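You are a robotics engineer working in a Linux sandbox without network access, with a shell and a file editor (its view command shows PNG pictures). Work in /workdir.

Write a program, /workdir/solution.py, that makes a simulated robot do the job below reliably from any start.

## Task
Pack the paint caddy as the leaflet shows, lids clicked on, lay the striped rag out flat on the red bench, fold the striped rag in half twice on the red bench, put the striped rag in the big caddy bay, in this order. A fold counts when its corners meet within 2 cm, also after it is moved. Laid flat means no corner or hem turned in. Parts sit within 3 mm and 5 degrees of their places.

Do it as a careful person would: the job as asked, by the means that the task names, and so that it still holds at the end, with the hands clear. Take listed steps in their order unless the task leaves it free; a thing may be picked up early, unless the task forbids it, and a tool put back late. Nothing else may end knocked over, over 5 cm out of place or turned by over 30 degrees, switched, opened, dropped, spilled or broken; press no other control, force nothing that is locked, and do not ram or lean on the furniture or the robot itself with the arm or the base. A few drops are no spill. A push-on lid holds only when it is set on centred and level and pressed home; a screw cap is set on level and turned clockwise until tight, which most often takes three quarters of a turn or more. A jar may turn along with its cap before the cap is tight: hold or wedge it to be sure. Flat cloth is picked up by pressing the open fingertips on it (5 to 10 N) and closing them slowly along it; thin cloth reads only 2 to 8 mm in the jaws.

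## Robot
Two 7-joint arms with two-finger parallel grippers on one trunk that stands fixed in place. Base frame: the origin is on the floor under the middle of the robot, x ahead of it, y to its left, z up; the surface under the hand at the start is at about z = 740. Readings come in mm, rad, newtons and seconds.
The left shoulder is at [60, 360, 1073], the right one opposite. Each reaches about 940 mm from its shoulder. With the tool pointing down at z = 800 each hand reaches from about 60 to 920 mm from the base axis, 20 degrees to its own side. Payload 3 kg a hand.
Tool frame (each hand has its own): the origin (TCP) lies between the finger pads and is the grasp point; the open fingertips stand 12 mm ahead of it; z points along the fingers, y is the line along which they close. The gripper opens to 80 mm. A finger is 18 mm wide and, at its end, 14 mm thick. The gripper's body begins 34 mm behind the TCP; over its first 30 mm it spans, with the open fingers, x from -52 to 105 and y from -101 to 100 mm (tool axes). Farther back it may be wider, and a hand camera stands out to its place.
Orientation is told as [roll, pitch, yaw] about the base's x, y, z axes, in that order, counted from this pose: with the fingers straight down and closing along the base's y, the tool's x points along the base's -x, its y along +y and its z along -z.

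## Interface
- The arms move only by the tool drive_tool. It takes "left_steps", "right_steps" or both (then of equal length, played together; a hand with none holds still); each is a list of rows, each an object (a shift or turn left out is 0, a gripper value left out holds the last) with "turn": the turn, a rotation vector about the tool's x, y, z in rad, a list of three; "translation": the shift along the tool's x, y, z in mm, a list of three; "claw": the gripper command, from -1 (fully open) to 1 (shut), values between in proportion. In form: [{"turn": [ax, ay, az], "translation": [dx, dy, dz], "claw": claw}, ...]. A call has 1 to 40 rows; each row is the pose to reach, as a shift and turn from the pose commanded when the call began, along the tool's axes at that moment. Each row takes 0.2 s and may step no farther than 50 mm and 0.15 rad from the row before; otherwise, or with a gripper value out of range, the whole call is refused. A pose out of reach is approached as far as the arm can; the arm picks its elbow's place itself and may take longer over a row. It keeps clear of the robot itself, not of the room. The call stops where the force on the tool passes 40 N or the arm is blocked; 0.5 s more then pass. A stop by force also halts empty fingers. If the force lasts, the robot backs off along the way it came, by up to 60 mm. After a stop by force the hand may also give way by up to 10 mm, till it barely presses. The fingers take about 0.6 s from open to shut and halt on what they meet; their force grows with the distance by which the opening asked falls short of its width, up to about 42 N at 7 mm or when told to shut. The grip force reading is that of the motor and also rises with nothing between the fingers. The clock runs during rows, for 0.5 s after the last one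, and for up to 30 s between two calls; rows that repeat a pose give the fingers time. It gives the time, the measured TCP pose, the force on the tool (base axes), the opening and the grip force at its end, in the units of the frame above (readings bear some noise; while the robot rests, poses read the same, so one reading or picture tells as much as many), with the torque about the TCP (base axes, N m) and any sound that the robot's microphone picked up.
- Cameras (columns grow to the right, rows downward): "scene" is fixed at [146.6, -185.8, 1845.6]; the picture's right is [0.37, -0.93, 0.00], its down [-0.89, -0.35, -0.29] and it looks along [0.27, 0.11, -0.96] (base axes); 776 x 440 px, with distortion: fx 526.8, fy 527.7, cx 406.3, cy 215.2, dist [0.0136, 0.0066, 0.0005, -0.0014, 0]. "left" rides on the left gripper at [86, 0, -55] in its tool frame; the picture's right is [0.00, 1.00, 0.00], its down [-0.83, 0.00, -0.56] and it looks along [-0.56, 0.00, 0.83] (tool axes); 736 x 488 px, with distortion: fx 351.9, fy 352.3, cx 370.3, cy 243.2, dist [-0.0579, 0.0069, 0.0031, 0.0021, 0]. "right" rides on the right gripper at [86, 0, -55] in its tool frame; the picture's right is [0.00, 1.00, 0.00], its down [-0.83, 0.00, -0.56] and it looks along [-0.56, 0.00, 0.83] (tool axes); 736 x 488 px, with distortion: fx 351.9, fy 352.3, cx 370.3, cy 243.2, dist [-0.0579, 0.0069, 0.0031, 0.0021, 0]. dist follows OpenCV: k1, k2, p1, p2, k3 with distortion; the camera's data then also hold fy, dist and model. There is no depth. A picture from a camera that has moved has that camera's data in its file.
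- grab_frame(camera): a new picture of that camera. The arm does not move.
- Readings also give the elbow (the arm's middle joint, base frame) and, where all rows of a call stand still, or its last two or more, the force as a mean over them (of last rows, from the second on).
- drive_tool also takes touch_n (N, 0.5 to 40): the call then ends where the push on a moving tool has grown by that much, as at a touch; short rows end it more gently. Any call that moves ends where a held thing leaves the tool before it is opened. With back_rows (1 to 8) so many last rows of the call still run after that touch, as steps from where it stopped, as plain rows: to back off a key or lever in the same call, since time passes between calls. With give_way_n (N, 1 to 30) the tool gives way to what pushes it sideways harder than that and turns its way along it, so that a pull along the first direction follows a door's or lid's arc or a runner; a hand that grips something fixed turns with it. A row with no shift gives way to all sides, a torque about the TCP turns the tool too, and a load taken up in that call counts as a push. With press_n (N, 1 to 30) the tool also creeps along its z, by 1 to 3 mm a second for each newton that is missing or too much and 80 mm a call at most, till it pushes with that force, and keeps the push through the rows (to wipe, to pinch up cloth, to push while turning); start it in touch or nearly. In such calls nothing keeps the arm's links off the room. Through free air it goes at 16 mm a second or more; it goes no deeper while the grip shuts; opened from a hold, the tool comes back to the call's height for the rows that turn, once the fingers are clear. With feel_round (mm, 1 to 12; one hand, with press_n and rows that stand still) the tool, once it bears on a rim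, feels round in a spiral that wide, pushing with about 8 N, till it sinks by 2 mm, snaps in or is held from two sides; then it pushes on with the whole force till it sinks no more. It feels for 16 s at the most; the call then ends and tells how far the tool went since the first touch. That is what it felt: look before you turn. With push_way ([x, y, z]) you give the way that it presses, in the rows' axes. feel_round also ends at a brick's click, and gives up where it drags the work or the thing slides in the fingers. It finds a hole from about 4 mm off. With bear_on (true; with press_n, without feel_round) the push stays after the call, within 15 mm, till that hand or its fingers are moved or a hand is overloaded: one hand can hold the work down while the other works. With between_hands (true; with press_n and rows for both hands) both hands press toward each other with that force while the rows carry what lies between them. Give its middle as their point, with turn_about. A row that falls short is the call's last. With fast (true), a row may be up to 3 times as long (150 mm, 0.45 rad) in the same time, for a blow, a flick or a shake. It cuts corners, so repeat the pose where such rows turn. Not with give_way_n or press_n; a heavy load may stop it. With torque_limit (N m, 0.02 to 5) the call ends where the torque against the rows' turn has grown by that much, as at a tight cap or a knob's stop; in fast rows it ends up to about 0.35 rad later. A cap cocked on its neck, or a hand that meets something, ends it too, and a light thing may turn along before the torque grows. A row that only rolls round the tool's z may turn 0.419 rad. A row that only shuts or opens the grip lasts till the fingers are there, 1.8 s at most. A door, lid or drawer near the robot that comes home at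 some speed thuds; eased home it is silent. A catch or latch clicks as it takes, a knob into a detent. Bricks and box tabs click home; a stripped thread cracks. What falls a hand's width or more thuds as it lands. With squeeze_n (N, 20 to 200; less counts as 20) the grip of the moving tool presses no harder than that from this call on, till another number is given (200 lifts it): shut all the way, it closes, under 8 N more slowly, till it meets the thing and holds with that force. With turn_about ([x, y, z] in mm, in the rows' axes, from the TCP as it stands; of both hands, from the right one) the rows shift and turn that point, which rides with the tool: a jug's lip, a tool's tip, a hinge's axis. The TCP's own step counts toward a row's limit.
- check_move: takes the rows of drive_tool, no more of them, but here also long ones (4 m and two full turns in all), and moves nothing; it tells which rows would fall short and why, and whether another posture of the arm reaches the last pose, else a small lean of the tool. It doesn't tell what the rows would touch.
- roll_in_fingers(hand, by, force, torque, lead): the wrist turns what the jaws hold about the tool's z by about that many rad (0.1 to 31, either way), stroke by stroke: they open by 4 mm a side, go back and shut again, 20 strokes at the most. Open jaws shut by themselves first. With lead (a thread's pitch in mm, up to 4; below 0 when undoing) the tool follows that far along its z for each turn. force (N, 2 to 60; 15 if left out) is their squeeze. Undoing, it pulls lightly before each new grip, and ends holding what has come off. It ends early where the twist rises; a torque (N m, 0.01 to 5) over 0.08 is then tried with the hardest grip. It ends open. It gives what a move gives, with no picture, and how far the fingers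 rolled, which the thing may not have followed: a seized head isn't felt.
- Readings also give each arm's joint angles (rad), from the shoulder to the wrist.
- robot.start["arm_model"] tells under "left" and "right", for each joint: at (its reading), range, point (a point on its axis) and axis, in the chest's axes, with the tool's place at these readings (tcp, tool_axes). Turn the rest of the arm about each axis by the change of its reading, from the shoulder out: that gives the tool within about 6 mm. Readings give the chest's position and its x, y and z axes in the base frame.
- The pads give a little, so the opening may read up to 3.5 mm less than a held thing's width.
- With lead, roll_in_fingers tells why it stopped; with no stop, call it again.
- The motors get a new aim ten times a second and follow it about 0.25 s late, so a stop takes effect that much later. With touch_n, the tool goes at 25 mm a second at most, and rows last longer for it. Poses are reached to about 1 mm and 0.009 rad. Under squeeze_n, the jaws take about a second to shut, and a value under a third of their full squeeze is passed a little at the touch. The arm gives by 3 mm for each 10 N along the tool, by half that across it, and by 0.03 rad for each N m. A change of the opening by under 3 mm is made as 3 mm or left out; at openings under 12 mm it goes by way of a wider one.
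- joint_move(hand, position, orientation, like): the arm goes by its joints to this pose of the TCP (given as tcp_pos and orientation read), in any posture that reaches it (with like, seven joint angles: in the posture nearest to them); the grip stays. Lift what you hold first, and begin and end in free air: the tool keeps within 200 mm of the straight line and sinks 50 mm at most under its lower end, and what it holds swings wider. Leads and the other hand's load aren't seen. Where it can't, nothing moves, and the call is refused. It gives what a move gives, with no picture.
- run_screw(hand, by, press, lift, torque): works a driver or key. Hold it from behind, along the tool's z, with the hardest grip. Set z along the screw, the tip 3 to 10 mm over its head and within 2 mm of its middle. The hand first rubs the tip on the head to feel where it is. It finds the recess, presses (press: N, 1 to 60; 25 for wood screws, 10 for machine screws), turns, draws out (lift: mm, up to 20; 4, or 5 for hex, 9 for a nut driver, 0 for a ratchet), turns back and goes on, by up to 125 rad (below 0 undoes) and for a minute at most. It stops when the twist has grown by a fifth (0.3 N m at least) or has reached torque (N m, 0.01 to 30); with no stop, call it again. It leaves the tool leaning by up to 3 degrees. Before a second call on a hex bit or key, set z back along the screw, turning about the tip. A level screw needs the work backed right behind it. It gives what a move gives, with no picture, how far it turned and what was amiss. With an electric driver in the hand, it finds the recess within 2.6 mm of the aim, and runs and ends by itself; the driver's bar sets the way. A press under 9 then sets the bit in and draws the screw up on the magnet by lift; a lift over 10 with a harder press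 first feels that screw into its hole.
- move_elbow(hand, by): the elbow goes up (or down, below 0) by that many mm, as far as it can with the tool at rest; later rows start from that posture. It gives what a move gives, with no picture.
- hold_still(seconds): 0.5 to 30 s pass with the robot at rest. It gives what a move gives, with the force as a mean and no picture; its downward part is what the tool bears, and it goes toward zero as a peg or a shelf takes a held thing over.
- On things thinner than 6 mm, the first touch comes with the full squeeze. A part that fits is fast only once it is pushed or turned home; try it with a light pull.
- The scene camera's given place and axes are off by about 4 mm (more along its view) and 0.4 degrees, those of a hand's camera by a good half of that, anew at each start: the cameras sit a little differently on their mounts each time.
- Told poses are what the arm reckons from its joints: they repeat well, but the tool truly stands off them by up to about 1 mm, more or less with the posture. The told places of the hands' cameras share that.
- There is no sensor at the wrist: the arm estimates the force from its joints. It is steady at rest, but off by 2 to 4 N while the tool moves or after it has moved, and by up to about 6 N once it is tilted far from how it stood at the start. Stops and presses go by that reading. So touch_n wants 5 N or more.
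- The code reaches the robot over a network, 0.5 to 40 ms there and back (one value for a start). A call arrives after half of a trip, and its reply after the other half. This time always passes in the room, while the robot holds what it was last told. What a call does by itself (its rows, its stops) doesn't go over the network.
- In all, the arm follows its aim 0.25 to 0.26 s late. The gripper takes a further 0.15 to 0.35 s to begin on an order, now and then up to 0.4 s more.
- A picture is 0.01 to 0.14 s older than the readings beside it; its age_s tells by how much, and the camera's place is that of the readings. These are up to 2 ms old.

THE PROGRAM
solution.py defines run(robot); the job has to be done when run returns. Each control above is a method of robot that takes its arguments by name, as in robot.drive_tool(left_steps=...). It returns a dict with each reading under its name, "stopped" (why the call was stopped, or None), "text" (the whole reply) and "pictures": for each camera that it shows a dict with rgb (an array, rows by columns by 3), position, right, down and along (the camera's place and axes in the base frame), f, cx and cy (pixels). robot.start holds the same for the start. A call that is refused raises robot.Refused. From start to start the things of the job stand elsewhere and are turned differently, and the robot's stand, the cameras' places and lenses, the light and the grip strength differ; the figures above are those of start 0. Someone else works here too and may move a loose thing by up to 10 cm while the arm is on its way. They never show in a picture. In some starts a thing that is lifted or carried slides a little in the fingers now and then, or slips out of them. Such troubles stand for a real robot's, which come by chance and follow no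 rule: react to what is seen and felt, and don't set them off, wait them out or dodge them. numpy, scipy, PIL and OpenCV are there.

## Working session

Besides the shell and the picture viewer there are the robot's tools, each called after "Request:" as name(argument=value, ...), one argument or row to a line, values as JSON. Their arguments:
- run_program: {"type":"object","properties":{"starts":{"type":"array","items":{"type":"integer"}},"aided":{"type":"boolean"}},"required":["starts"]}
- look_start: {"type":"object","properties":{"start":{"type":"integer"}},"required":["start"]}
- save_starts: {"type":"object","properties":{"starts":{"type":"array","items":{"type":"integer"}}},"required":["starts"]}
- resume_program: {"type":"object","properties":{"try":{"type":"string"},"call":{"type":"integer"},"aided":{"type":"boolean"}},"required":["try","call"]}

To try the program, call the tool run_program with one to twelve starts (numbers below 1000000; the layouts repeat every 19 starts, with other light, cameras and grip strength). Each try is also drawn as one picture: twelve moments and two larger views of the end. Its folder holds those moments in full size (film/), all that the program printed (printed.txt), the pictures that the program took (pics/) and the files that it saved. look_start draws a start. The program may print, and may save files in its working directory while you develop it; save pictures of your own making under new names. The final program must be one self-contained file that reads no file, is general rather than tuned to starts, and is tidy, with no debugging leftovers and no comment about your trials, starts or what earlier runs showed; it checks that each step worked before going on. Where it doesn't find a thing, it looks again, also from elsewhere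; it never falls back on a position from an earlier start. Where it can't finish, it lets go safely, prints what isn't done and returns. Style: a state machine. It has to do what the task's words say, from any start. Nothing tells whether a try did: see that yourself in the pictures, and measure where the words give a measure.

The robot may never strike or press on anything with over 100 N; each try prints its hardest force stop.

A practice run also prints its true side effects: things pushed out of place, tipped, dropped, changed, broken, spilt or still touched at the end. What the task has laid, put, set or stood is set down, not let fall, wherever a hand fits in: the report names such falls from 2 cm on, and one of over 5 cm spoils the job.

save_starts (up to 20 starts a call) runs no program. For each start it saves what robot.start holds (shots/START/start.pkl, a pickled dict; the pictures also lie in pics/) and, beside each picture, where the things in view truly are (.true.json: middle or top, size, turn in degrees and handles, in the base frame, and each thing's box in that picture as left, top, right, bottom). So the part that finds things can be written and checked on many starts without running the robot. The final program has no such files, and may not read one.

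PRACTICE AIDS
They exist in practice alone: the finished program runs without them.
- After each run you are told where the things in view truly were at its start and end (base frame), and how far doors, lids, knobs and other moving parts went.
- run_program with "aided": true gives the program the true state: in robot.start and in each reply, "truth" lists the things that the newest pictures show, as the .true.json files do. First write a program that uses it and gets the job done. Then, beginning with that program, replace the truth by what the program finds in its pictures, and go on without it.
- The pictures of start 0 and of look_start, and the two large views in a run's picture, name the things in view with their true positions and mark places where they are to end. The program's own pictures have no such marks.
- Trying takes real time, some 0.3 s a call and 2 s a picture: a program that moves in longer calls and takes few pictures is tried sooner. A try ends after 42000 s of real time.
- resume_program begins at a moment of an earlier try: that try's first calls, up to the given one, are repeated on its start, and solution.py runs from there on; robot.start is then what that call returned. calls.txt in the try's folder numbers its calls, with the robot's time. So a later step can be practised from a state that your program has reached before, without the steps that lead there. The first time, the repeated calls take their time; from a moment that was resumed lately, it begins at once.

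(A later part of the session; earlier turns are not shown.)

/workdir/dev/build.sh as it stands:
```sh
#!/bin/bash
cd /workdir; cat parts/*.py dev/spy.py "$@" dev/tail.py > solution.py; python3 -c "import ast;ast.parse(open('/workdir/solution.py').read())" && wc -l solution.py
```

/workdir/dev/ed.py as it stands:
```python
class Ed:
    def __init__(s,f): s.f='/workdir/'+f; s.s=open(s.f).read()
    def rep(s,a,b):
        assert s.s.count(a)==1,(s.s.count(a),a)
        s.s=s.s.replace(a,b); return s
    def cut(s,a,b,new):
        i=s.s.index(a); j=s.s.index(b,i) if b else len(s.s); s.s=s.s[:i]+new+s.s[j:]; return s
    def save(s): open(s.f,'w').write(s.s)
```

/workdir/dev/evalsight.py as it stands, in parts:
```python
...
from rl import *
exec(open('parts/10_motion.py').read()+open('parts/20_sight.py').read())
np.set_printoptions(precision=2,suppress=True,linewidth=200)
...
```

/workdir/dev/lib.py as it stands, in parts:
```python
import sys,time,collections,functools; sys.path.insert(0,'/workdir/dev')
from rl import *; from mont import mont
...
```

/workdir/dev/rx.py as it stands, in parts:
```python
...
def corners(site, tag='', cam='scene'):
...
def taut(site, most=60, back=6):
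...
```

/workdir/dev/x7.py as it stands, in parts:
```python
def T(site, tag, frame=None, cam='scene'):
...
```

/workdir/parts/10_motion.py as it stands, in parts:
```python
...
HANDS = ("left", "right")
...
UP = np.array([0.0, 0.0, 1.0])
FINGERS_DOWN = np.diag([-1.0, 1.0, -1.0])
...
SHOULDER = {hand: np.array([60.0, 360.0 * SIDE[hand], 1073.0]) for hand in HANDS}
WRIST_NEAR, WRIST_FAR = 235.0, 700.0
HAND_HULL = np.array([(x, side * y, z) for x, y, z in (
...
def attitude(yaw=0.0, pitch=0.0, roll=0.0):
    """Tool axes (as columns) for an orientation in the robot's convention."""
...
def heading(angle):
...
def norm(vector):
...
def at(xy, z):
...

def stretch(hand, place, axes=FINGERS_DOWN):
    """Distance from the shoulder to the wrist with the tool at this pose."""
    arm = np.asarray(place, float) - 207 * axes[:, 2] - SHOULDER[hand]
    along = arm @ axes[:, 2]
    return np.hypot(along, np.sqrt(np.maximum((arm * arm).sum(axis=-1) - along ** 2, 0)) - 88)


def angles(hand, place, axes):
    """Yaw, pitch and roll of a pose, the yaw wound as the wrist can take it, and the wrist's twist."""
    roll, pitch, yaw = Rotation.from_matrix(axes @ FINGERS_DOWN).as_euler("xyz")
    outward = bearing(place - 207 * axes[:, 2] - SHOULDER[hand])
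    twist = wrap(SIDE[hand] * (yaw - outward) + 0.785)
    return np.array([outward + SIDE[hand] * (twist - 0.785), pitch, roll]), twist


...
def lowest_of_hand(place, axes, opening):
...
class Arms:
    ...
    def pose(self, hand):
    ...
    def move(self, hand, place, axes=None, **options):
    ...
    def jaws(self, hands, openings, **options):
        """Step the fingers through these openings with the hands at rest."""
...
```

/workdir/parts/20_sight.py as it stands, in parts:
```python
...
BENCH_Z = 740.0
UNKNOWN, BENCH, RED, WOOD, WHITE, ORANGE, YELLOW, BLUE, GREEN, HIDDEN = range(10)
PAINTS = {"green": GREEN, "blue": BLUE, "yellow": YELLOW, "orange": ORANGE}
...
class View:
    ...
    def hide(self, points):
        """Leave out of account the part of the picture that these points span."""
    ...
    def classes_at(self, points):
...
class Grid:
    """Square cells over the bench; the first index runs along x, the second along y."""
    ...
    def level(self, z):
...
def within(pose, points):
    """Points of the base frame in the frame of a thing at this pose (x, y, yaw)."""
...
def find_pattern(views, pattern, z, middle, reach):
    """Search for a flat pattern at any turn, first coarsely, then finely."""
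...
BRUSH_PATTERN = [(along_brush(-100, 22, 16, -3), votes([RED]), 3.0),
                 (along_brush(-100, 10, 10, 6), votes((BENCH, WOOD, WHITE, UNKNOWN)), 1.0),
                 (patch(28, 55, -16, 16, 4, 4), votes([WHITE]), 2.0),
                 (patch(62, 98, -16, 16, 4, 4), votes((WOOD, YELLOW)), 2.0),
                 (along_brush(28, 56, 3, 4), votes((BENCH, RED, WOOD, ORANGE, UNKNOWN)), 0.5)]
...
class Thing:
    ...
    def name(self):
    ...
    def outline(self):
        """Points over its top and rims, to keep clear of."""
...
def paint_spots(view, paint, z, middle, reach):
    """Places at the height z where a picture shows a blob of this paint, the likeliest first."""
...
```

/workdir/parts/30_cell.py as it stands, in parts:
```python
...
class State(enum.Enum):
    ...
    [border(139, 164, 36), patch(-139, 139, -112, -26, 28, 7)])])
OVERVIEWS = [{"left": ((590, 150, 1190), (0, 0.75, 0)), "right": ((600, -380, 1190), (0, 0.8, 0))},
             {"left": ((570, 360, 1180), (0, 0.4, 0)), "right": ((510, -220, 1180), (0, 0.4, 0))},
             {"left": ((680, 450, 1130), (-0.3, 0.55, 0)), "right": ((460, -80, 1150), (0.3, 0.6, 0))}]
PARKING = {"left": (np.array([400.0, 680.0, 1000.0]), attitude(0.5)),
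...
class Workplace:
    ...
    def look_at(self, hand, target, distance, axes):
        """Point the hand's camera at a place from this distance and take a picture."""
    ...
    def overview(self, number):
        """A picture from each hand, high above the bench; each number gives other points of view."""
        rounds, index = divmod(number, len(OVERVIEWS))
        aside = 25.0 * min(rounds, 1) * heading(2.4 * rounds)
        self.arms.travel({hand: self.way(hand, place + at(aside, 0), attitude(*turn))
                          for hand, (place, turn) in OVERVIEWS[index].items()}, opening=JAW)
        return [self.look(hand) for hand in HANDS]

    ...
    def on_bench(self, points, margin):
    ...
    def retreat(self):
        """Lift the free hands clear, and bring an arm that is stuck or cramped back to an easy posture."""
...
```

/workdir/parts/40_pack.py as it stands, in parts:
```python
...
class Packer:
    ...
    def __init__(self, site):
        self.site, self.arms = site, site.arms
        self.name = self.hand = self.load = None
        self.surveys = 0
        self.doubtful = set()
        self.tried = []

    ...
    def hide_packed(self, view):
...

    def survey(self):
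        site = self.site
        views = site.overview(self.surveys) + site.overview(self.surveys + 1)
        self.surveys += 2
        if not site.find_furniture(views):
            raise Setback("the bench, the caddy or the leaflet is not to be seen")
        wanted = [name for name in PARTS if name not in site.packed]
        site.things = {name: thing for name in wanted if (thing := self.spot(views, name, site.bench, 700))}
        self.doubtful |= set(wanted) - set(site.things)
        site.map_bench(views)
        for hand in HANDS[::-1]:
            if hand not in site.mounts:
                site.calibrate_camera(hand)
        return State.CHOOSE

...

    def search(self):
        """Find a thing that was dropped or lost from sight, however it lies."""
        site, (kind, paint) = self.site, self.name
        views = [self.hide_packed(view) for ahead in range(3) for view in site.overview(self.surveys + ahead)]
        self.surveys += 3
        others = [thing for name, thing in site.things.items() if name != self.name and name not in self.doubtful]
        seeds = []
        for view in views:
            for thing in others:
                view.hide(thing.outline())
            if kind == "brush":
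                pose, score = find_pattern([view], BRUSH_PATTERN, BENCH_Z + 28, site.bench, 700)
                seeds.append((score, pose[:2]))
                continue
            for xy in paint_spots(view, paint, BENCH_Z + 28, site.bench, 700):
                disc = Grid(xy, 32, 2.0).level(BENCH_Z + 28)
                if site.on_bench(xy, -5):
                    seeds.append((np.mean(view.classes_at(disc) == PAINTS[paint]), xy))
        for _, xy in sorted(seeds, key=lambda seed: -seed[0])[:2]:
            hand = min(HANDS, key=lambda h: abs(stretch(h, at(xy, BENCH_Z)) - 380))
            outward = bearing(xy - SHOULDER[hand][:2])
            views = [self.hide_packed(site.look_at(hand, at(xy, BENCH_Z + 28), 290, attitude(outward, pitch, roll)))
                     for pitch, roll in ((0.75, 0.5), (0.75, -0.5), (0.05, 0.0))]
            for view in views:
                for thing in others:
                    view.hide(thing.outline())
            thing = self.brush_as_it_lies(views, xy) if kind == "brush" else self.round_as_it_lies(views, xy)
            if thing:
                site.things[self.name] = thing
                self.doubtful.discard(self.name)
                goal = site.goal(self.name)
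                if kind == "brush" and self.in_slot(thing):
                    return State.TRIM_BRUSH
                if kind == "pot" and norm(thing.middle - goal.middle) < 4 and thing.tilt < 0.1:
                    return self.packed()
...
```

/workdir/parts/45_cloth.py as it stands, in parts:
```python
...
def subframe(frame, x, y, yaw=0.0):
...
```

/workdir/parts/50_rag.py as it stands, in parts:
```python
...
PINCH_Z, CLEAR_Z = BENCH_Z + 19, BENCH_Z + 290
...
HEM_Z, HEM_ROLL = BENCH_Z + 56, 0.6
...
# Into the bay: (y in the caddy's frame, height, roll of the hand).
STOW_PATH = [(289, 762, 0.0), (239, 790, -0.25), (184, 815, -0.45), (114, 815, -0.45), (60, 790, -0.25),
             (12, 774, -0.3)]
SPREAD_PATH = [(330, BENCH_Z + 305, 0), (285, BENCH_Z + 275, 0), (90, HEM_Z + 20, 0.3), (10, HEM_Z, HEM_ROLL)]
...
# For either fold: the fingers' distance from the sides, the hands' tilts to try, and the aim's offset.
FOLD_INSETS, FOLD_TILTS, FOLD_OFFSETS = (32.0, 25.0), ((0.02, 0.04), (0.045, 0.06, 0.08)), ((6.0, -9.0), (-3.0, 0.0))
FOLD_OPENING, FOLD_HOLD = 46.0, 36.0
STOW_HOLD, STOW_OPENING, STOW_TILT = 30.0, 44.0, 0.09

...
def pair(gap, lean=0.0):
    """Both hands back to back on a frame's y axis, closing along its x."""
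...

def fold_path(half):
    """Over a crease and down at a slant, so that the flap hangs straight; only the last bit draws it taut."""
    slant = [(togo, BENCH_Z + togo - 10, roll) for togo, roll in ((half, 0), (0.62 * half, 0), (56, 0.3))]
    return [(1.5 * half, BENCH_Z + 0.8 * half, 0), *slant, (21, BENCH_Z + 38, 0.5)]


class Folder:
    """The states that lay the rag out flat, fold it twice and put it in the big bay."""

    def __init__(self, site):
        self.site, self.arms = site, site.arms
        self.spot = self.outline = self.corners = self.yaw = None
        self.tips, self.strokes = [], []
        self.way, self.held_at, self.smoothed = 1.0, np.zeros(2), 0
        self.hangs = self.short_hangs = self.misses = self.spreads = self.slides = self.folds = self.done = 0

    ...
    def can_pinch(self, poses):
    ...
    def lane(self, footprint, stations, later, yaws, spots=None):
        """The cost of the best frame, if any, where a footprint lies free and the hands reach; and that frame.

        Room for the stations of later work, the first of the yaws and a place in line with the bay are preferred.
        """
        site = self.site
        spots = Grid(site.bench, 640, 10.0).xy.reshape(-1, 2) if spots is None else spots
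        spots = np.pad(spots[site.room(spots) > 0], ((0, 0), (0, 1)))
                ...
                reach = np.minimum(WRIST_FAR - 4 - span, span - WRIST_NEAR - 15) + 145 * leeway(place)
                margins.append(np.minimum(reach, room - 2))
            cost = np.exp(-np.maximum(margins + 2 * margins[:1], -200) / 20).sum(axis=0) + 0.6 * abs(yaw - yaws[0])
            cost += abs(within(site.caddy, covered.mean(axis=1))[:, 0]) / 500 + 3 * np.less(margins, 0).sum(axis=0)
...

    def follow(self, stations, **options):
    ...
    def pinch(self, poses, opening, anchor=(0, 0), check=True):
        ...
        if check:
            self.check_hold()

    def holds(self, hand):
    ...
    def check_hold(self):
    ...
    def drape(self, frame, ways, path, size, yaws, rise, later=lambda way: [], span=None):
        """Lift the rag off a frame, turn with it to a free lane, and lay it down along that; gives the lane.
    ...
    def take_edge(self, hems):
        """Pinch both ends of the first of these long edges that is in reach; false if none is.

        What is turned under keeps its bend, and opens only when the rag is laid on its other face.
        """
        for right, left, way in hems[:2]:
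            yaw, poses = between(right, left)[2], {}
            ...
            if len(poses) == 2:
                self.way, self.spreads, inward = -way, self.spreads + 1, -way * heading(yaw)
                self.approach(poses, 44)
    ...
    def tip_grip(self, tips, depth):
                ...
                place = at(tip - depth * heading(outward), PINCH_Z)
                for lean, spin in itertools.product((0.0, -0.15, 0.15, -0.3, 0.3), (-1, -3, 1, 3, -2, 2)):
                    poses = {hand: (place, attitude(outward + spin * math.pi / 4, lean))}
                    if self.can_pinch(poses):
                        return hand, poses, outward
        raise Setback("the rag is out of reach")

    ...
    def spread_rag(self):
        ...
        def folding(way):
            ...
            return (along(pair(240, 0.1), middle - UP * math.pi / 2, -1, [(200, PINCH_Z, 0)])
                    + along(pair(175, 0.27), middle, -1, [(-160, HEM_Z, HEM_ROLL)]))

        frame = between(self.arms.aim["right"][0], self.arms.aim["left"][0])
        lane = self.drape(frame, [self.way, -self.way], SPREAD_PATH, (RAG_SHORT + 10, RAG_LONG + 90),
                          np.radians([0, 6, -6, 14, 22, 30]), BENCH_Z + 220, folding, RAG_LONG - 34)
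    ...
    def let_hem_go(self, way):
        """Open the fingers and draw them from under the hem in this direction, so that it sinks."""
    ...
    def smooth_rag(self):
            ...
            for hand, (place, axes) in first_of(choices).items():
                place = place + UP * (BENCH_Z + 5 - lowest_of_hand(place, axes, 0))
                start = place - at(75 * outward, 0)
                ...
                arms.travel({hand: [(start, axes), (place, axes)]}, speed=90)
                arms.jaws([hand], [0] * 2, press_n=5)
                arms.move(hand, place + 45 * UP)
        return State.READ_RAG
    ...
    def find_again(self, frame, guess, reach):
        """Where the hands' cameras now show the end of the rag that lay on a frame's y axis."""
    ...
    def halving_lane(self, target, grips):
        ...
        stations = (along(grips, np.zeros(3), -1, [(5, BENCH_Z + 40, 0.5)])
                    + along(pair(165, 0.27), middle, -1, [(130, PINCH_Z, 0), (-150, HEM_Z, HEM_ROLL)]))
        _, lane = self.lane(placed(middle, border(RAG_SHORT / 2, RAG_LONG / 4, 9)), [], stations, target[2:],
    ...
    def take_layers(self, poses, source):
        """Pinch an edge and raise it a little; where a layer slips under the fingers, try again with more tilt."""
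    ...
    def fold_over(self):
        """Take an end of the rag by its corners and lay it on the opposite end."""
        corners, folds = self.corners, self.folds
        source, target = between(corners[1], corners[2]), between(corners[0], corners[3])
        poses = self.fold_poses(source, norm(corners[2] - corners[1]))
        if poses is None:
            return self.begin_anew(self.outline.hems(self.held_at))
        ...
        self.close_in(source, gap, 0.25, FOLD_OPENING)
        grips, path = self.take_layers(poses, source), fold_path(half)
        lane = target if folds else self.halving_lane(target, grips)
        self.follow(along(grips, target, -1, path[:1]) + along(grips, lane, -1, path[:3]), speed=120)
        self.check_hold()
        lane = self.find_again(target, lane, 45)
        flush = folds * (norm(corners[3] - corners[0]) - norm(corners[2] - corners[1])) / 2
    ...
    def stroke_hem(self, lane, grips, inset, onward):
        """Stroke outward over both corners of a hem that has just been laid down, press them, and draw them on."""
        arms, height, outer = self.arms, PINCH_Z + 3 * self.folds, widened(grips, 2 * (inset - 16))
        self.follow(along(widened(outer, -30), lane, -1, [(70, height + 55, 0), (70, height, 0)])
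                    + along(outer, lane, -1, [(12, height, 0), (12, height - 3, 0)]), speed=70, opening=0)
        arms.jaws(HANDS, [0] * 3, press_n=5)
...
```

```bash
cd /workdir/dev; cp ../parts/50_rag.py 50_rag_033.py.txt; cat > /tmp/p1.py <<'EOF'
import sys; sys.path.insert(0,'/workdir/dev')
from ed import Ed
e=Ed('parts/10_motion.py')
e.cut('def stretch(hand','def angles(','''def wrist_from_shoulder(hand, place, axes):
    """How far the wrist lies from the shoulder along the tool and across it, with the tool at this pose."""
    arm = np.asarray(place, float) - 207 * axes[:, 2] - SHOULDER[hand]
    along = arm @ axes[:, 2]
    return along, np.sqrt(np.maximum((arm * arm).sum(axis=-1) - along ** 2, 0)) - 88


def stretch(hand, place, axes=FINGERS_DOWN):
    return np.hypot(*wrist_from_shoulder(hand, place, axes))


def wrist_bend(hand, place, axes):
    """About what the arm's sixth joint reads with the tool at this pose."""
    along, across = wrist_from_shoulder(hand, place, axes)
    span = np.maximum(np.hypot(along, across), 1)
    return np.arctan2(across, along) - np.arccos(np.minimum((47620 + span ** 2) / (785.6 * span), 1)) - 0.212


''')
e.rep('WRIST_NEAR, WRIST_FAR = 235.0, 700.0','WRIST_NEAR, WRIST_FAR, LEAST_BEND = 235.0, 700.0, -0.5')
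e.save()
e=Ed('parts/50_rag.py')
e.rep('''(114, 815, -0.45), (60, 790, -0.25),
             (12, 774, -0.3)]''','''(114, 815, -0.45), (48, 790, -0.25),
             (0, 774, -0.3)]''')
e.rep('((6.0, -9.0), (-3.0, 0.0))','((6.0, -8.0), (9.0, 4.0))')
e.rep('STOW_HOLD, STOW_OPENING, STOW_TILT = 30.0, 44.0, 0.09','STOW_HOLD, STOW_OPENING, STOW_TILT = 18.0, 32.0, 0.11')
e.cut('def fold_path(half)','class Folder','''def fold_path(half, roll):
    """Over a crease and down at a slant, so that the flap hangs straight; only the last bit draws it taut."""
    slant = [(togo, BENCH_Z + togo - 10, share * roll) for togo, share in ((half, 0), (0.62 * half, 0), (56, 0.6))]
    return [(1.5 * half, BENCH_Z + 0.8 * half, 0), *slant, (21, BENCH_Z + 38, roll)]


def last_roll(grips, lane):
    """How far the wrists can roll as the hands end a fold on this lane."""
    for roll in (0.5, 0.4, 0.3, 0.2):
        poses = along(grips, lane, -1, [(-9, BENCH_Z + 46, roll)])[0]
        if all(wrist_bend(hand, *pose) > LEAST_BEND for hand, pose in poses.items()):
            break
    return roll


''')
e.rep('''        self.way, self.held_at, self.smoothed = 1.0, np.zeros(2), 0
''','''        self.held_at, self.smoothed = np.zeros(2), 0
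''')
e.rep('''                margins.append(np.minimum(reach, room - 2))
''','''                bend = 30 + 150 * (wrist_bend(hand, spots + place, axes) - LEAST_BEND)
                margins.append(np.min([reach, room - 2, bend], axis=0))
''')
e.rep('''        """Pinch both ends of the first of these long edges that is in reach; false if none is.

        What is turned under keeps its bend, and opens only when the rag is laid on its other face.
        """
''','''        """Pinch both ends of the first of these long edges that is in reach; false if none is."""
''')
e.rep('self.way, self.spreads, inward = -way, self.spreads + 1, -way * heading(yaw)','self.spreads, inward = self.spreads + 1, -way * heading(yaw)')
e.rep('self.drape(frame, [self.way, -self.way], SPREAD_PATH','self.drape(frame, [1, -1], SPREAD_PATH')
e.rep('''along(pair(175, 0.27), middle, -1, [(-160, HEM_Z, HEM_ROLL)]))''','''along(pair(175, 0.27), middle, -1, [(-155, HEM_Z, 0.4)]))''')
e.rep('''[(130, PINCH_Z, 0), (-150, HEM_Z, HEM_ROLL)]))''','''[(130, PINCH_Z, 0), (-150, HEM_Z, 0.4)]))''')
e.rep('''                for lean, spin in itertools.product((0.0, -0.15, 0.15, -0.3, 0.3), (-1, -3, 1, 3, -2, 2)):
                    poses = {hand: (place, attitude(outward + spin * math.pi / 4, lean))}
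                    if self.can_pinch(poses):
                        return hand, poses, outward
''','''                choices = itertools.product((0.2, LEAST_BEND), (0.0, -0.15, 0.15, -0.3, 0.3), (-1, -3, 1, 3, -2, 2))
                for bend, lean, spin in choices:
                    poses = {hand: (place, attitude(outward + spin * math.pi / 4, lean))}
                    if wrist_bend(hand, *poses[hand]) > bend and self.can_pinch(poses):
                        return hand, poses, outward
''')
e.rep('(BENCH_Z + 5 - lowest_of_hand(place, axes, 0))','(BENCH_Z + 7.5 - lowest_of_hand(place, axes, 0))')
e.rep('''                arms.jaws([hand], [0] * 2, press_n=5)
''','''                arms.move(hand, place - 7 * UP, touch_n=6)
''')
e.rep('''        grips, path = self.take_layers(poses, source), fold_path(half)
''','''        grips, path = self.take_layers(poses, source), fold_path(half, 0.0)
''')
e.cut('''        lane = self.find_again(target, lane, 45)''','''        self.check_hold()
        self.let_hem_go(-heading''','''        meant, lane = lane, self.find_again(target, lane, 45)
        if folds:
            trim = (0, (norm(corners[3] - corners[0]) - norm(corners[2] - corners[1])) / 2, 0)
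        else:
            trim = (0, 0, within(meant, lane[:2])[1] / 390)
        goal = subframe(lane, *np.add((*FOLD_OFFSETS[folds], 0), trim))
        self.follow(along(grips, goal, -1, fold_path(half, last_roll(grips, goal))[3:]), speed=90)
''')
e.rep('''        """Take an end of the rag by its corners and lay it on the opposite end."""
''','''        """Take an end of the rag by its corners and lay it on the opposite end.

        A trailing end that drifts aside shows that one hand holds more cloth than the other; the aim allows for it.
        """
''')
e.rep('PINCH_Z + 3 * self.folds, widened','PINCH_Z + 4.5 * self.folds, widened')
e.rep('(12, height - 3, 0)]), speed=70','(12, height - 3 * self.folds, 0)]), speed=70')
e.save()
e=Ed('parts/30_cell.py')
e.rep('aside = 25.0 * min(rounds, 1) * heading(2.4 * rounds)','aside = 25.0 * min(rounds, 1) * heading(math.pi + 1.2 * math.sin(2.4 * rounds))')
e.save()
e=Ed('parts/40_pack.py')
e.rep('''        views = site.overview(self.surveys) + site.overview(self.surveys + 1)
        self.surveys += 2
''','''        views = self.overviews(2)
''')
e.rep('''    def survey(self):
''','''    def overviews(self, count):
        return [view for _ in range(count) for view in self.site.overview(next(self.surveys))]

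    def survey(self):
''')
e.rep('self.surveys = 0','self.surveys = itertools.count()')
e.cut('''        views = [self.hide_packed(view) for ahead in range(3)''','''            hand = min(HANDS, key=lambda h: abs(''','''        others = [thing for name, thing in site.things.items() if name != self.name and name not in self.doubtful]

        def blanked(view):
            for other in others:
                view.hide(other.outline())
            return self.hide_packed(view)

        for xy in self.likely_spots([blanked(view) for view in self.overviews(3)]):
''')
e.rep('''            views = [self.hide_packed(site.look_at(hand, at(xy, BENCH_Z + 28), 290, attitude(outward, pitch, roll)))
                     for pitch, roll in ((0.75, 0.5), (0.75, -0.5), (0.05, 0.0))]
            for view in views:
                for thing in others:
                    view.hide(thing.outline())
''','''            views = [blanked(site.look_at(hand, at(xy, BENCH_Z + 28), 290, attitude(outward, pitch, roll)))
                     for pitch, roll in ((0.75, 0.5), (0.75, -0.5), (0.05, 0.0))]
''')
e.rep('''        site, (kind, paint) = self.site, self.name
        others''','''        site, kind = self.site, self.name[0]
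        others''')
e.rep('''    def search(self):
''','''    def likely_spots(self, views):
        """A few places, well apart, where the thing may lie; first those on which the pictures agree best."""
        site, (kind, paint), z = self.site, self.name, BENCH_Z + 22

        def paint_shown(xy):
            seen = np.array([view.classes_at(Grid(xy, 32, 2.0).level(z)) for view in views])
            return (seen == PAINTS[paint]).sum() / ((seen != HIDDEN).sum() + seen[0].size)

        if kind == "brush":
            poses = [find_pattern([view], BRUSH_PATTERN, z + 6, site.bench, 700) for view in views]
            seeds = [(score, pose[:2]) for pose, score in poses]
        else:
            seeds = [(paint_shown(xy), xy) for view in views for xy in paint_spots(view, paint, z, site.bench, 700)]
        spots = []
        for _, xy in sorted(seeds, key=lambda seed: -seed[0]):
            if site.on_bench(xy, -5) and all(norm(xy - spot) > 45 for spot in spots):
                spots.append(xy)
        return spots[:3]

    def search(self):
''')
e.save()
EOF
python3 /tmp/p1.py; sed -n 1,260p ../parts/20_sight.py
```

```text
# ---------------------------------------------------------------- pictures

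BENCH_Z = 740.0
UNKNOWN, BENCH, RED, WOOD, WHITE, ORANGE, YELLOW, BLUE, GREEN, HIDDEN = range(10)
PAINTS = {"green": GREEN, "blue": BLUE, "yellow": YELLOW, "orange": ORANGE}
BENCH_COLOUR = np.array([1.575, 1.0, 0.91])
CAMERA_PLACE = np.array([86.0, 0.0, -55.0])
CAMERA_AXES = np.array([[0, 1, 0], [-0.8266, 0, -0.5628], [-0.5628, 0, 0.8266]])


def votes(good, bad=-1.0):
    """Score for each class of pixel: 1 for the good ones, 0 where nothing can be seen."""
    table = np.full(HIDDEN + 1, bad, np.float32)
    table[list(good)] = 1.0
    table[HIDDEN] = 0.0
    return table


def white_balance(rgb):
    """Gains that take a camera's colour cast out, from a picture that shows mostly the bench."""
    colours = cv2.blur(np.asarray(rgb, np.float32) / 255, (5, 5))
    hue, saturation, _ = cv2.split(cv2.cvtColor(colours, cv2.COLOR_RGB2HSV))
    reddish = ((hue > 335) | (hue < 18)) & (saturation > 0.25)
    if reddish.mean() < 0.1:
        return np.ones(3)
    gains = BENCH_COLOUR / np.median(colours[reddish], axis=0)
    return np.clip(gains / gains[1], 0.8, 1.25)


class View:
    """A picture of a hand's camera with its geometry, each pixel classed by its colour."""

    def __init__(self, picture, opening, mount, gains):
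        self.smooth = cv2.GaussianBlur((np.asarray(picture["rgb"]) * gains / 255).astype(np.float32), (0, 0), 0.8)
        u, _, vt = np.linalg.svd(np.array([picture[k] for k in ("right", "down", "along")], float))
        self.told = np.array(picture["position"], float), u @ vt
        self.lens = np.array([[picture["f"], 0, picture["cx"]],
                              [0, picture.get("fy", picture["f"]), picture["cy"]], [0, 0, 1.0]])
        self.distortion = np.array(picture.get("dist", np.zeros(5)), float)
        self.remount(mount)
        self.classes = self._classify()
        self._hide_fingers(opening)

    def remount(self, mount):
        """Correct the told pose by a shift and a turn of the camera on its mount."""
        place, axes = self.told
        self.place = place + mount[:3] @ axes
        self.axes = turned(mount[3:]) @ axes

    def _classify(self):
        hue, saturation, value = cv2.split(cv2.cvtColor(self.smooth, cv2.COLOR_RGB2HSV))
        hue = (hue + 60) % 360 - 60
        reddish = (hue > -25) & (hue < 15) & (saturation > 0.2)
        bench_hue, bench_saturation = 9.0, 0.43
        if reddish.mean() > 0.08:
            bench_hue, bench_saturation = np.median(hue[reddish]), np.median(saturation[reddish])
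        warm = np.clip(bench_hue + 5.5, 12.5, 17.0)
        classes = np.full(hue.shape, UNKNOWN, np.uint8)
        classes[(hue > -25) & (hue <= warm + 3)] = BENCH
        classes[(hue > -25) & (hue <= warm) & (saturation > min(bench_saturation + 0.1, 0.56))] = RED
        classes[(hue > 26) & (hue < 62)] = WOOD
        classes[(hue > warm) & (hue < 29) & (saturation > 0.4)] = ORANGE
        classes[(hue > 38) & (hue < 68) & (saturation > np.clip(0.47 - 0.012 * (hue - 42), 0.33, 1))] = YELLOW
        classes[saturation < 0.2] = WHITE
        classes[(hue >= 68) & (hue < 170) & (saturation > 0.13)] = GREEN
        classes[(hue > 190) & (hue < 245) & (saturation > 0.2)] = BLUE
        classes[value < 0.09] = UNKNOWN
        return classes

    def _hide_fingers(self, opening):
        pad = [(-2, 14), (16, 14), (16, -10), (-2, -10)]
        shank = [(3, -8), (16, 14), (29, -34), (29, -45), (8, -45)]
        for side in (-1, 1):
            for outline in (pad, shank):
                points = np.array([(x, side * (opening / 2 + y), z) for y, z in outline for x in (-12, 12)])
                pixels = self._pixels((points - CAMERA_PLACE) @ CAMERA_AXES.T)
                hull = cv2.convexHull(pixels.round().astype(np.int32))
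                cv2.fillConvexPoly(self.classes, hull, HIDDEN)
                cv2.polylines(self.classes, [hull], True, HIDDEN, 10)

    def hide(self, points):
        """Leave out of account the part of the picture that these points span."""
        cv2.fillConvexPoly(self.classes, cv2.convexHull(self.project(points).round().astype(np.int32)), HIDDEN)

    def _pixels(self, local):
        depth = np.maximum(local[..., 2], np.linalg.norm(local[..., :2], axis=-1) / 3 + 1e-6)
        x, y = local[..., 0] / depth, local[..., 1] / depth
        k1, k2, p1, p2, k3 = self.distortion
        r2 = x * x + y * y
        gain = 1 + r2 * (k1 + r2 * (k2 + r2 * k3))
        bent = np.stack([x * gain + 2 * p1 * x * y + p2 * (r2 + 2 * x * x),
                         y * gain + 2 * p2 * x * y + p1 * (r2 + 2 * y * y)], -1)
        return bent * np.diag(self.lens)[:2] + self.lens[:2, 2]

    def project(self, points):
        return self._pixels((np.asarray(points, float) - self.place) @ self.axes.T)

    def rays(self, pixels):
        pixels = np.asarray(pixels, float).reshape(-1, 1, 2)
        flat = cv2.undistortPoints(pixels, self.lens, self.distortion).reshape(-1, 2)
        return np.column_stack([flat, np.ones(len(flat))]) @ self.axes

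    def onto(self, pixels, z):
        """Where the rays of these pixels pass the height z."""
        rays = self.rays(pixels)
        return self.place + rays * ((z - self.place[2]) / rays[:, 2])[:, None]

    def classes_at(self, points):
        column, row = np.moveaxis(self.project(points).round().astype(int), -1, 0)
        rows, columns = self.classes.shape
        inside = (column >= 0) & (column < columns) & (row >= 0) & (row < rows)
        found = self.classes[row.clip(0, rows - 1), column.clip(0, columns - 1)]
        return np.where(inside, found, HIDDEN).astype(np.uint8)

    def colours_at(self, points):
        """Colours at a two-dimensional array of points."""
        return cv2.remap(self.smooth, self.project(points).astype(np.float32), None, cv2.INTER_LINEAR)

    def edges_near(self, points, normals, reach):
        """The sharpest change of colour along the normal of each point, and whether there is one."""
        offsets = np.linspace(-reach, reach, 25)
        lines = points[:, None] + normals[:, None] * offsets[:, None]
        colours = np.log(self.colours_at(lines) + 0.03)
        slope = np.linalg.norm(ndimage.gaussian_filter1d(colours, 1.2, axis=1, order=1, mode="nearest"), axis=2)
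        peak = slope.argmax(axis=1).clip(1, len(offsets) - 2)
        before, top, after = (slope[np.arange(len(points)), peak + k] for k in (-1, 0, 1))
        found = (self.classes_at(lines) != HIDDEN).all(axis=1) & (peak > 2) & (peak < len(offsets) - 3)
        found &= top / (offsets[1] - offsets[0]) > 0.05
        fine = peak + 0.5 * (after - before) / np.maximum(2 * top - before - after, 1e-6)
        return points + normals * np.interp(fine, np.arange(len(offsets)), offsets)[:, None], found


class Grid:
    """Square cells over the bench; the first index runs along x, the second along y."""

    def __init__(self, middle, reach, cell):
        self.cell = cell
        self.half = int(math.ceil(reach / cell))
        self.origin = np.asarray(middle, float)[:2] - self.half * cell
        self.xy = self.origin + cell * np.moveaxis(np.indices((2 * self.half + 1,) * 2), 0, -1)

    def level(self, z):
        return np.dstack([self.xy, np.full(self.xy.shape[:2], float(z))])

    def read(self, cells, xy):
        index = np.round((np.asarray(xy)[..., :2] - self.origin) / self.cell).astype(int)
        index = index.clip(0, 2 * self.half)
        return cells[index[..., 0], index[..., 1]]


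def placed(pose, points):
    """Points of a thing's own frame in the base frame, for its pose (x, y, yaw)."""
    points = np.array(points, float)
    cos, sin = heading(pose[2])
    points[..., :2] = points[..., :2] @ np.array([[cos, sin], [-sin, cos]]) + pose[:2]
    return points


def within(pose, points):
    """Points of the base frame in the frame of a thing at this pose (x, y, yaw)."""
    points = np.array(points, float)
    points[..., :2] -= pose[:2]
    return placed(np.array([0.0, 0.0, -pose[2]]), points)


def patch(x0, x1, y0, y1, nx, ny):
    return np.array([(x, y) for x in np.linspace(x0, x1, nx) for y in np.linspace(y0, y1, ny)])


def border(half_x, half_y, count):
    return np.vstack([patch(-half_x, half_x, -half_y, half_y, *n) for n in ((count, 2), (2, count))])


def match_pattern(views, pattern, z, middle, reach, yaws, cell):
    """Best pose (x, y, yaw) of a flat pattern of (points, votes, weight), and its score up to 1."""
    margin = int(max(np.linalg.norm(points, axis=1).max() for points, _, _ in pattern) / cell) + 2
    grid = Grid(middle, reach + margin * cell, cell)
    seen = np.array([view.classes_at(grid.level(z)) for view in views])
    shown = np.maximum((seen != HIDDEN).sum(axis=0), 1).astype(np.float32)
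    size = len(shown) - 2 * margin
    whole = sum(weight for _, _, weight in pattern)
    layers = [table[seen].sum(axis=0) / shown * (weight / whole / len(points)) for points, table, weight in pattern]
    best = None, -1e9
    for yaw in yaws:
        total = np.zeros((size, size), np.float32)
        for (points, _, _), layer in zip(pattern, layers):
            for i, j in np.round(placed(np.array([0, 0, yaw]), points) / cell).astype(int) + margin:
                total += layer[i:i + size, j:j + size]
        total = cv2.GaussianBlur(total, (0, 0), 0.7)
        i, j = np.unravel_index(total.argmax(), total.shape)
        if total[i, j] > best[1]:
            best = np.array([*grid.xy[i + margin, j + margin], yaw]), float(total[i, j])
    return best


def find_pattern(views, pattern, z, middle, reach):
    """Search for a flat pattern at any turn, first coarsely, then finely."""
    pose, _ = match_pattern(views, pattern, z, middle, reach, np.radians(np.arange(-180, 180, 4)), 4.0)
    return match_pattern(views, pattern, z, pose, 8, pose[2] + np.radians(np.arange(-4, 4.1, 0.5)), 1.0)


def climb(score, start, steps, rounds):
    """Maximise a score by pattern search, halving the steps each round."""
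    best, top = np.array(start, float), score(np.array(start, float))
    steps = np.array(steps, float)
    for _ in range(rounds):
        for _ in range(12):
            before = top
            for step in steps:
                for trial in (best + step, best - step):
                    value = score(trial)
                    if value > top:
                        best, top = trial, value
                        break
            if top == before:
                break
        steps /= 2
    return best, top


# ---------------------------------------------------------------- caddy and brush
# The caddy's frame: x runs along the holes toward the orange one, y toward the big bay.

CADDY_HALF = np.array([142.0, 167.0])
CADDY_TOP, CADDY_FLOOR, SLOT_FLOOR = BENCH_Z + 36, BENCH_Z + 6, BENCH_Z + 20
HOLES = {"green": (-102.0, -75.0), "blue": (-34.0, -75.0), "yellow": (34.0, -75.0), "orange": (102.0, -75.0)}
SLOT_MIDDLE = np.array([0.0, -138.0])
BAY_MIDDLE, BAY_HALF = np.array([0.0, 69.0]), np.array([136.0, 92.0])
NOT_WOOD = votes((BENCH, RED, WHITE, BLUE, UNKNOWN))
CADDY_PATTERN = [(patch(x - 19, x + 19, -42, -32, 5, 2), votes([PAINTS[paint]]), 1.0)
                 for paint, (x, _) in HOLES.items()]
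CADDY_PATTERN += [(border(139, 164, 12), votes([WOOD]), 3.0), (border(147, 172, 12), NOT_WOOD, 1.5),
                  (patch(-68, 68, -40, -28, 3, 2), votes([WOOD]), 1.0)]

# The brush's frame: x runs toward the bristles.
BRUSH_THICK = 16.0
BRUSH_SIDE = np.array([(-104, 7.0), (-70, 9.7), (-18, 6.8), (25, 18.5), (104, 19.0)])


def along_brush(x0, x1, count, offset):
    xs = np.linspace(x0, x1, count)
    ys = np.interp(xs, *BRUSH_SIDE.T) + offset
    return np.vstack([np.column_stack([xs, ys]), np.column_stack([xs, -ys])])


BRUSH_PATTERN = [(along_brush(-100, 22, 16, -3), votes([RED]), 3.0),
                 (along_brush(-100, 10, 10, 6), votes((BENCH, WOOD, WHITE, UNKNOWN)), 1.0),
                 (patch(28, 55, -16, 16, 4, 4), votes([WHITE]), 2.0),
                 (patch(62, 98, -16, 16, 4, 4), votes((WOOD, YELLOW)), 2.0),
                 (along_brush(28, 56, 3, 4), votes((BENCH, RED, WOOD, ORANGE, UNKNOWN)), 0.5)]


def edge_line(start, end, z, gap):
    """Rows of (x, y, z, normal x, normal y) along a straight edge."""
    start, end = np.array(start, float), np.array(end, float)
    count = max(int(norm(end - start) / gap), 1)
    along = unit(end - start)
    return [(*(start + (end - start) * (k + 0.5) / count), z, along[1], -along[0]) for k in range(count)]
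```

```bash
cd /workdir/dev; cat > /tmp/o.py <<'EOF'
import sys; sys.path.insert(0,'/workdir/dev')
from lib import *
for i,o in enumerate(OVERVIEWS):
    for h,(p,t) in o.items():
        print(i,h,[round(float(stretch(h,np.add(p,at(25*min(r,1)*heading(math.pi+1.2*math.sin(2.4*r)),0)),attitude(*t)))) for r in range(7)],round(float(wrist_bend(h,np.array(p,float),attitude(*t))),2))
EOF
python3 /tmp/o.py; grep -n "Setback" ../runs/033_start96/printed.txt | cut -c1-150 | uniq -c -f1 | head; grep -n "out of reach" ../runs/033_start96/printed.txt | head -3 | cut -c1-700; (time SP=1 K="((1,-1),)" timeout 550 python3 t_dry.py 0 1 2 3 4 5 6 7 8 9 2>&1 | cut -c1-260) > /tmp/dryA.txt 2>&1 & (SP=1 K="((1,-1),)" timeout 550 python3 t_dry.py 10 11 12 13 14 15 16 17 18 2>&1 | cut -c1-260) > /tmp/dryB.txt 2>&1; wait; cat /tmp/dryA.txt /tmp/dryB.txt
```

```text
0 left [713, 703, 700, 706, 691, 693, 710] 2.4
0 right [706, 692, 698, 694, 685, 688, 698] 2.46
1 left [608, 594, 601, 596, 588, 592, 600] 1.83
1 right [572, 555, 570, 557, 554, 559, 560] 1.77
2 left [704, 688, 697, 690, 682, 687, 694] 2.07
2 right [604, 583, 607, 584, 588, 595, 586] 1.92
      1 31:Setback in SET_DOWN: the move was stopped (stopped in row 5 (left hand): the held thing left the tool; the commanded pose is now the measured one)
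      1 236:Setback in FIT_LID: the move was stopped (stopped in row 8 (right hand): the held thing left the tool; the commanded pose is now the measured one)
      1 248:Setback in SEARCH: a hand fell short of its aim
      1 281:Setback in PICK: the blue lid is no longer where it was
     20 288:Setback in SURVEY: a hand fell short of its aim
247:  #208 t=258.2 r=12.4 L8 [609.0, 186.4, 1183.5] o[0.002, 0.74, -0.021] F[-1.5, -0.3, 2.1] w80.1 R8 [614.0, -361.1, 1190.6] o[-0.002, 0.798, 0.003] F[0.6, -0.9, -0.6] w80.1  ['left hand out of reach, approached as far as the arm can: row 8 (row 8: the arm is stretched; short by 17.0 mm and 0.017 rad)']
252:  #210 t=266.4 r=8.6 L14 [604.0, 171.1, 1186.1] o[0.003, 0.749, 0.007] F[-0.4, -1.1, 0.3] w80.1 R14 [614.2, -360.7, 1189.7] o[-0.002, 0.798, 0.002] F[-0.3, -1.0, -0.7] w80.1  ['left hand out of reach, approached as far as the arm can: row 14 (row 14: the arm is stretched; short by 3.0 mm and 0.0 rad)']
287:  #239 t=300.4 r=10.8 L10 [618.3, 198.3, 1177.6] o[-0.007, 0.707, -0.07] F[-1.1, -0.6, 1.6] w80.1 R10 [594.6, -349.1, 1184.7] o[0.002, 0.77, 0.047] F[0.3, -1.3, 0.3] w80.1  ['left hand out of reach, approached as far as the arm can: row 8 (row 8: the arm is stretched; short by 19.0 mm and 0.017 rad)']
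1 0 [570. -75.] 16 213 [[245,575,-6,1,0,0]] SPREAD_/r/hit=3 STOW_RA/r/hit=5
1 1 [620. -25.] 16 215 [[195,525,-6,1,0,0]] STOW_RA/r/hit=5
1 2 [620.  25.] 16 215 [[165,545,-6,1,14,0]] STOW_RA/r/hit=5
1 3 [670. -75.] 16 216 [[155,555,-6,1,0,0]] STOW_RA/r/hit=5
1 4 [720. -75.] 16 212 [[95,535,0,1,0,0]] STOW_RA/r/hit=5
1 5 [720. -25.] 16 215 [[135,455,-6,1,0,0]] STOW_RA/r/hit=5
1 6 [670.  75.] 16 214 [[125,475,-6,1,65,0]] STOW_RA/r/hit=5
1 7 [720.  25.] 16 215 [[125,445,-6,1,0,0]] STOW_RA/r/hit=5
1 8 [770.  75.] 16 215 [[-135,475,-6,-1,81,0]] STOW_RA/r/hit=5
1 9 [670. -75.] 16 215 [[165,515,-6,1,0,0]] STOW_RA/r/hit=5

real	3m13.331s
user	2m37.509s
sys	0m34.112s
1 10 [620. -25.] 16 212 [[195,515,-6,1,0,0]] STOW_RA/r/hit=5
1 11 [620. -75.] 16 215 [[195,585,-6,1,0,0]] SPREAD_/r/hit=1 STOW_RA/r/hit=5
1 12 [ 670. -125.] 16 212 [[145,575,-6,1,0,0]] SPREAD_/r/hit=2 STOW_RA/r/hit=5
1 13 [720.  75.] 16 218 [[-105,505,-6,-1,61,0]] STOW_RA/r/hit=5
1 14 [670. -75.] 16 212 [[155,525,-6,1,0,0]] STOW_RA/r/hit=5
1 15 [770.  75.] 16 219 [[-125,475,-6,-1,71,0]] FOLD_TW/r/far=1 STOW_RA/r/hit=5
1 16 [ 720. -125.] 16 212 [[135,555,-6,1,0,0]] STOW_RA/r/hit=5
1 17 [720. -25.] 16 215 [[125,495,-6,1,0,0]] STOW_RA/r/hit=5
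1 18 [620. -25.] 16 214 [[165,585,-6,1,0,0]] STOW_RA/r/hit=5
```

```bash
cd /workdir/dev; grep -n "STOW_RAG" ../runs/033_start100/printed.txt; awk '/== STOW_RAG/{n++} n>=3' ../runs/033_start100/printed.txt | grep -v " pic " | tail -32 | cut -c1-250
```

```text
512:== STOW_RAG  2909
529:== STOW_RAG  3001
555:== STOW_RAG  3155
== STOW_RAG  3155
RAG staged [[-459, 106, 3], [-447, 107, 5], [-445, 112, 1], [-447, 106, 20]] 0.26 20.0 w [79.9, 19.7] # 445
  #446 t=661.6 r=7.6 L16 [400.6, 680.1, 998.1] o[0.0, 0.0, 0.495] F[1.6, -0.1, 1.1] w79.9 R16 [631.5, -227.0, 983.3] o[-0.011, 0.503, 0.002] F[-1.0, -0.4, 0.9] w79.7  
  #448 t=663.9 r=3.9 R8 [569.1, 9.1, 849.0] o[-0.005, 0.003, 0.028] F[-0.1, 0.0, 0.4] w31.6  
  #449 t=665.2 r=2.1 R3 [569.7, 9.2, 780.7] o[0.099, 0.003, 0.03] F[-0.6, -0.9, 1.1] w31.6  
  #450 t=666.6 r=4.6 R2 [569.3, 9.3, 759.0] o[0.099, 0.003, 0.03] F[-1.0, 0.0, 0.5] w31.6 {'touch_n': 10} 
  #451 t=667.7 r=6.3 R3 [569.4, 9.2, 755.2] o[0.096, 0.002, 0.026] F[-4.3, -4.2, 9.9] w32.1 {'press_n': 8.0} 
  #452 t=670.9 r=21.9 R12 [569.0, 23.6, 754.8] o[0.124, 0.0, 0.025] F[-0.7, -2.1, 7.5] w5.1 {'press_n': 8.0} 
  #454 t=676.8 r=63.9 R27 [565.4, -297.7, 773.0] o[-0.307, 0.0, 0.007] F[0.1, 0.3, -0.9] w4.6  
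  #456 t=678.1 r=15.7 R1 [566.1, -301.5, 767.3] o[-0.308, 0.0, 0.005] F[-0.3, 0.6, 1.9] w4.6 {'touch_n': 8} ["stopped in row 1 (right hand): the force on the tool changed by as much as was asked; the commanded pose now lies on the row's line, as far 
  #457 t=679.3 r=12.5 R1 [565.1, -298.2, 768.0] o[-0.302, -0.002, 0.007] F[-0.5, 4.6, 1.4] w18.1  
  #458 t=680.8 r=14.1 R5 [565.8, -311.4, 815.9] o[-0.305, 0.0, 0.005] F[0.1, -1.6, -0.7] w19.7  
RAG bay [[-129, 105, 9], [-119, 103, 10], [-116, 106, 7], [-119, 102, 27]] 0.26 27.0 w [79.9, 19.7] # 459
  #460 t=682.8 r=3.6 R7 [678.5, -185.0, 867.5] o[0.005, 0.602, 0.0] F[-2.5, -0.1, 0.3] w79.4  
  #462 t=684.4 r=4.0 R5 [674.5, -204.0, 859.1] o[0.253, 0.3, 0.0] F[-2.5, 0.6, 0.4] w79.4  
RAG closeup # 463
== CHECK_BAY  3325
  #464 t=686.0 r=4.0 R5 [631.7, -228.5, 984.0] o[0.003, 0.497, 0.003] F[-1.5, 1.1, 0.1] w79.4  
QUAD 2 True [[150.0, 151.0], [215.0, 217.0]] [1.0, 1.0, 1.0, 2.0] 1.003
TRUE 2 [[670, -168, 749], [668, -178, 750], [671, -181, 747], [667, -178, 767]] xy 13 3d 21 0.26 767.0
Done: the caddy is packed, and the rag lies folded in its big bay.
real 3331
                                                                                                                                                                                                                                                          
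```

```bash
cd /workdir/dev; cat > /tmp/p2.py <<'EOF'
import sys; sys.path.insert(0,'/workdir/dev')
from ed import Ed
e=Ed('parts/50_rag.py')
e.rep('''(48, 790, -0.25),
             (0, 774, -0.3)]''','''(56, 790, -0.25),
             (8, 774, -0.3)]''')
e.save()
e=Ed('parts/30_cell.py')
e.rep('((590, 150, 1190), (0, 0.75, 0)), "right": ((600, -380, 1190)','((572, 150, 1180), (0, 0.75, 0)), "right": ((586, -380, 1184)')
e.rep('((680, 450, 1130)','((668, 450, 1126)')
e.save()
EOF
python3 /tmp/p2.py; python3 /tmp/o.py
cat > v034.py <<'EOF'

CAP = 5300
_ne3 = Folder.is_neat
def closeups(f, tag, hand, c, z, stands):
    for yaw, pitch, roll, d in stands:
        axes = attitude(yaw, pitch, roll)
        f.site.look_at(hand, at(c, z) + 12 * axes[:, 0] * -0, d, axes)
        print('CLOSE', tag, f.site.robot.n)
def _neat3(self):
    r = _ne3(self); t = self.site.robot.truth['striped rag']
    c = np.array(t['own_corners'], float); tag = getattr(self, 'tag', None); self.tag = None
    if tag == 1 and r:
        for k in (0, 3):
            closeups(self, 'f1', 'left', self.corners[k], 745, [(-1.2, 0.1, 0, 170), (-0.3, 0.55, 0, 180)])
        self.site.retreat()
    if self.folds == 2:
        r = np.ptp(c, axis=0).max() < 45
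        if tag == 2 and r:
            closeups(self, 'f2', 'left', c[:, :2].mean(axis=0), 745, [(-0.8, 0.6, 0, 170), (-0.8, 0.0, 0, 150), (0.0, 0.0, 0, 150), (-1.57, 0.0, 0, 150), (-0.8, -0.3, 0, 150)])
            self.site.retreat()
    return r
Folder.is_neat = _neat3
_fo = Folder.fold_over
def _fold(self):
    r = _fo(self); self.tag = self.folds
    return r
Folder.fold_over = _fold
_st = Folder.stow_rag
def _stow(self):
    site = self.site
    fr = subframe(site.caddy, 0, 0, -math.pi / 2)
    T(site, 'staged', fr, None)
    r = _st(self)
    if r is State.CHECK_BAY:
        T(site, 'bay', fr, 'right')
        c = np.array(site.robot.truth['striped rag']['own_corners'], float)[:, :2].mean(axis=0)
        closeups(self, 'bay', 'right', c, 750, [(0.0, 0.6, 0, 190), (0.0, 0.3, 0.3, 190), (0.0, 0.9, -0.2, 190)])
    return r
Folder.stow_rag = _stow
_cb = Folder.check_bay
def _bay(self):
    r = _cb(self)
    if r is State.DONE and _tm.time() - self.site.robot.t0 < CAP - 1700:
        print('RAG again'); self.folds = 0
        return _cb(self)
    return r
Folder.check_bay = _bay
EOF
./build.sh dev/e6.py dev/x7.py dev/v034.py; cat tail.py
```

```text
0 left [693, 683, 680, 686, 671, 673, 690] 2.27
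0 right [691, 676, 683, 679, 669, 673, 683] 2.38
1 left [608, 594, 601, 596, 588, 592, 600] 1.83
1 right [572, 555, 570, 557, 554, 559, 560] 1.77
2 left [692, 675, 685, 678, 670, 674, 682] 2.01
2 right [604, 583, 607, 584, 588, 595, 586] 1.92
2642 solution.py

_run = run
def run(robot):
    spy = Spy(robot)
    try: _run(spy)
    except Exception:
        import traceback; print('CRASH', ' | '.join(l.strip()[:110] for l in traceback.format_exc().splitlines() if l.strip(' ~^'))[-700:])
    print('real', round(_tm.time() - spy.t0)); print(' ' * 3000)
```

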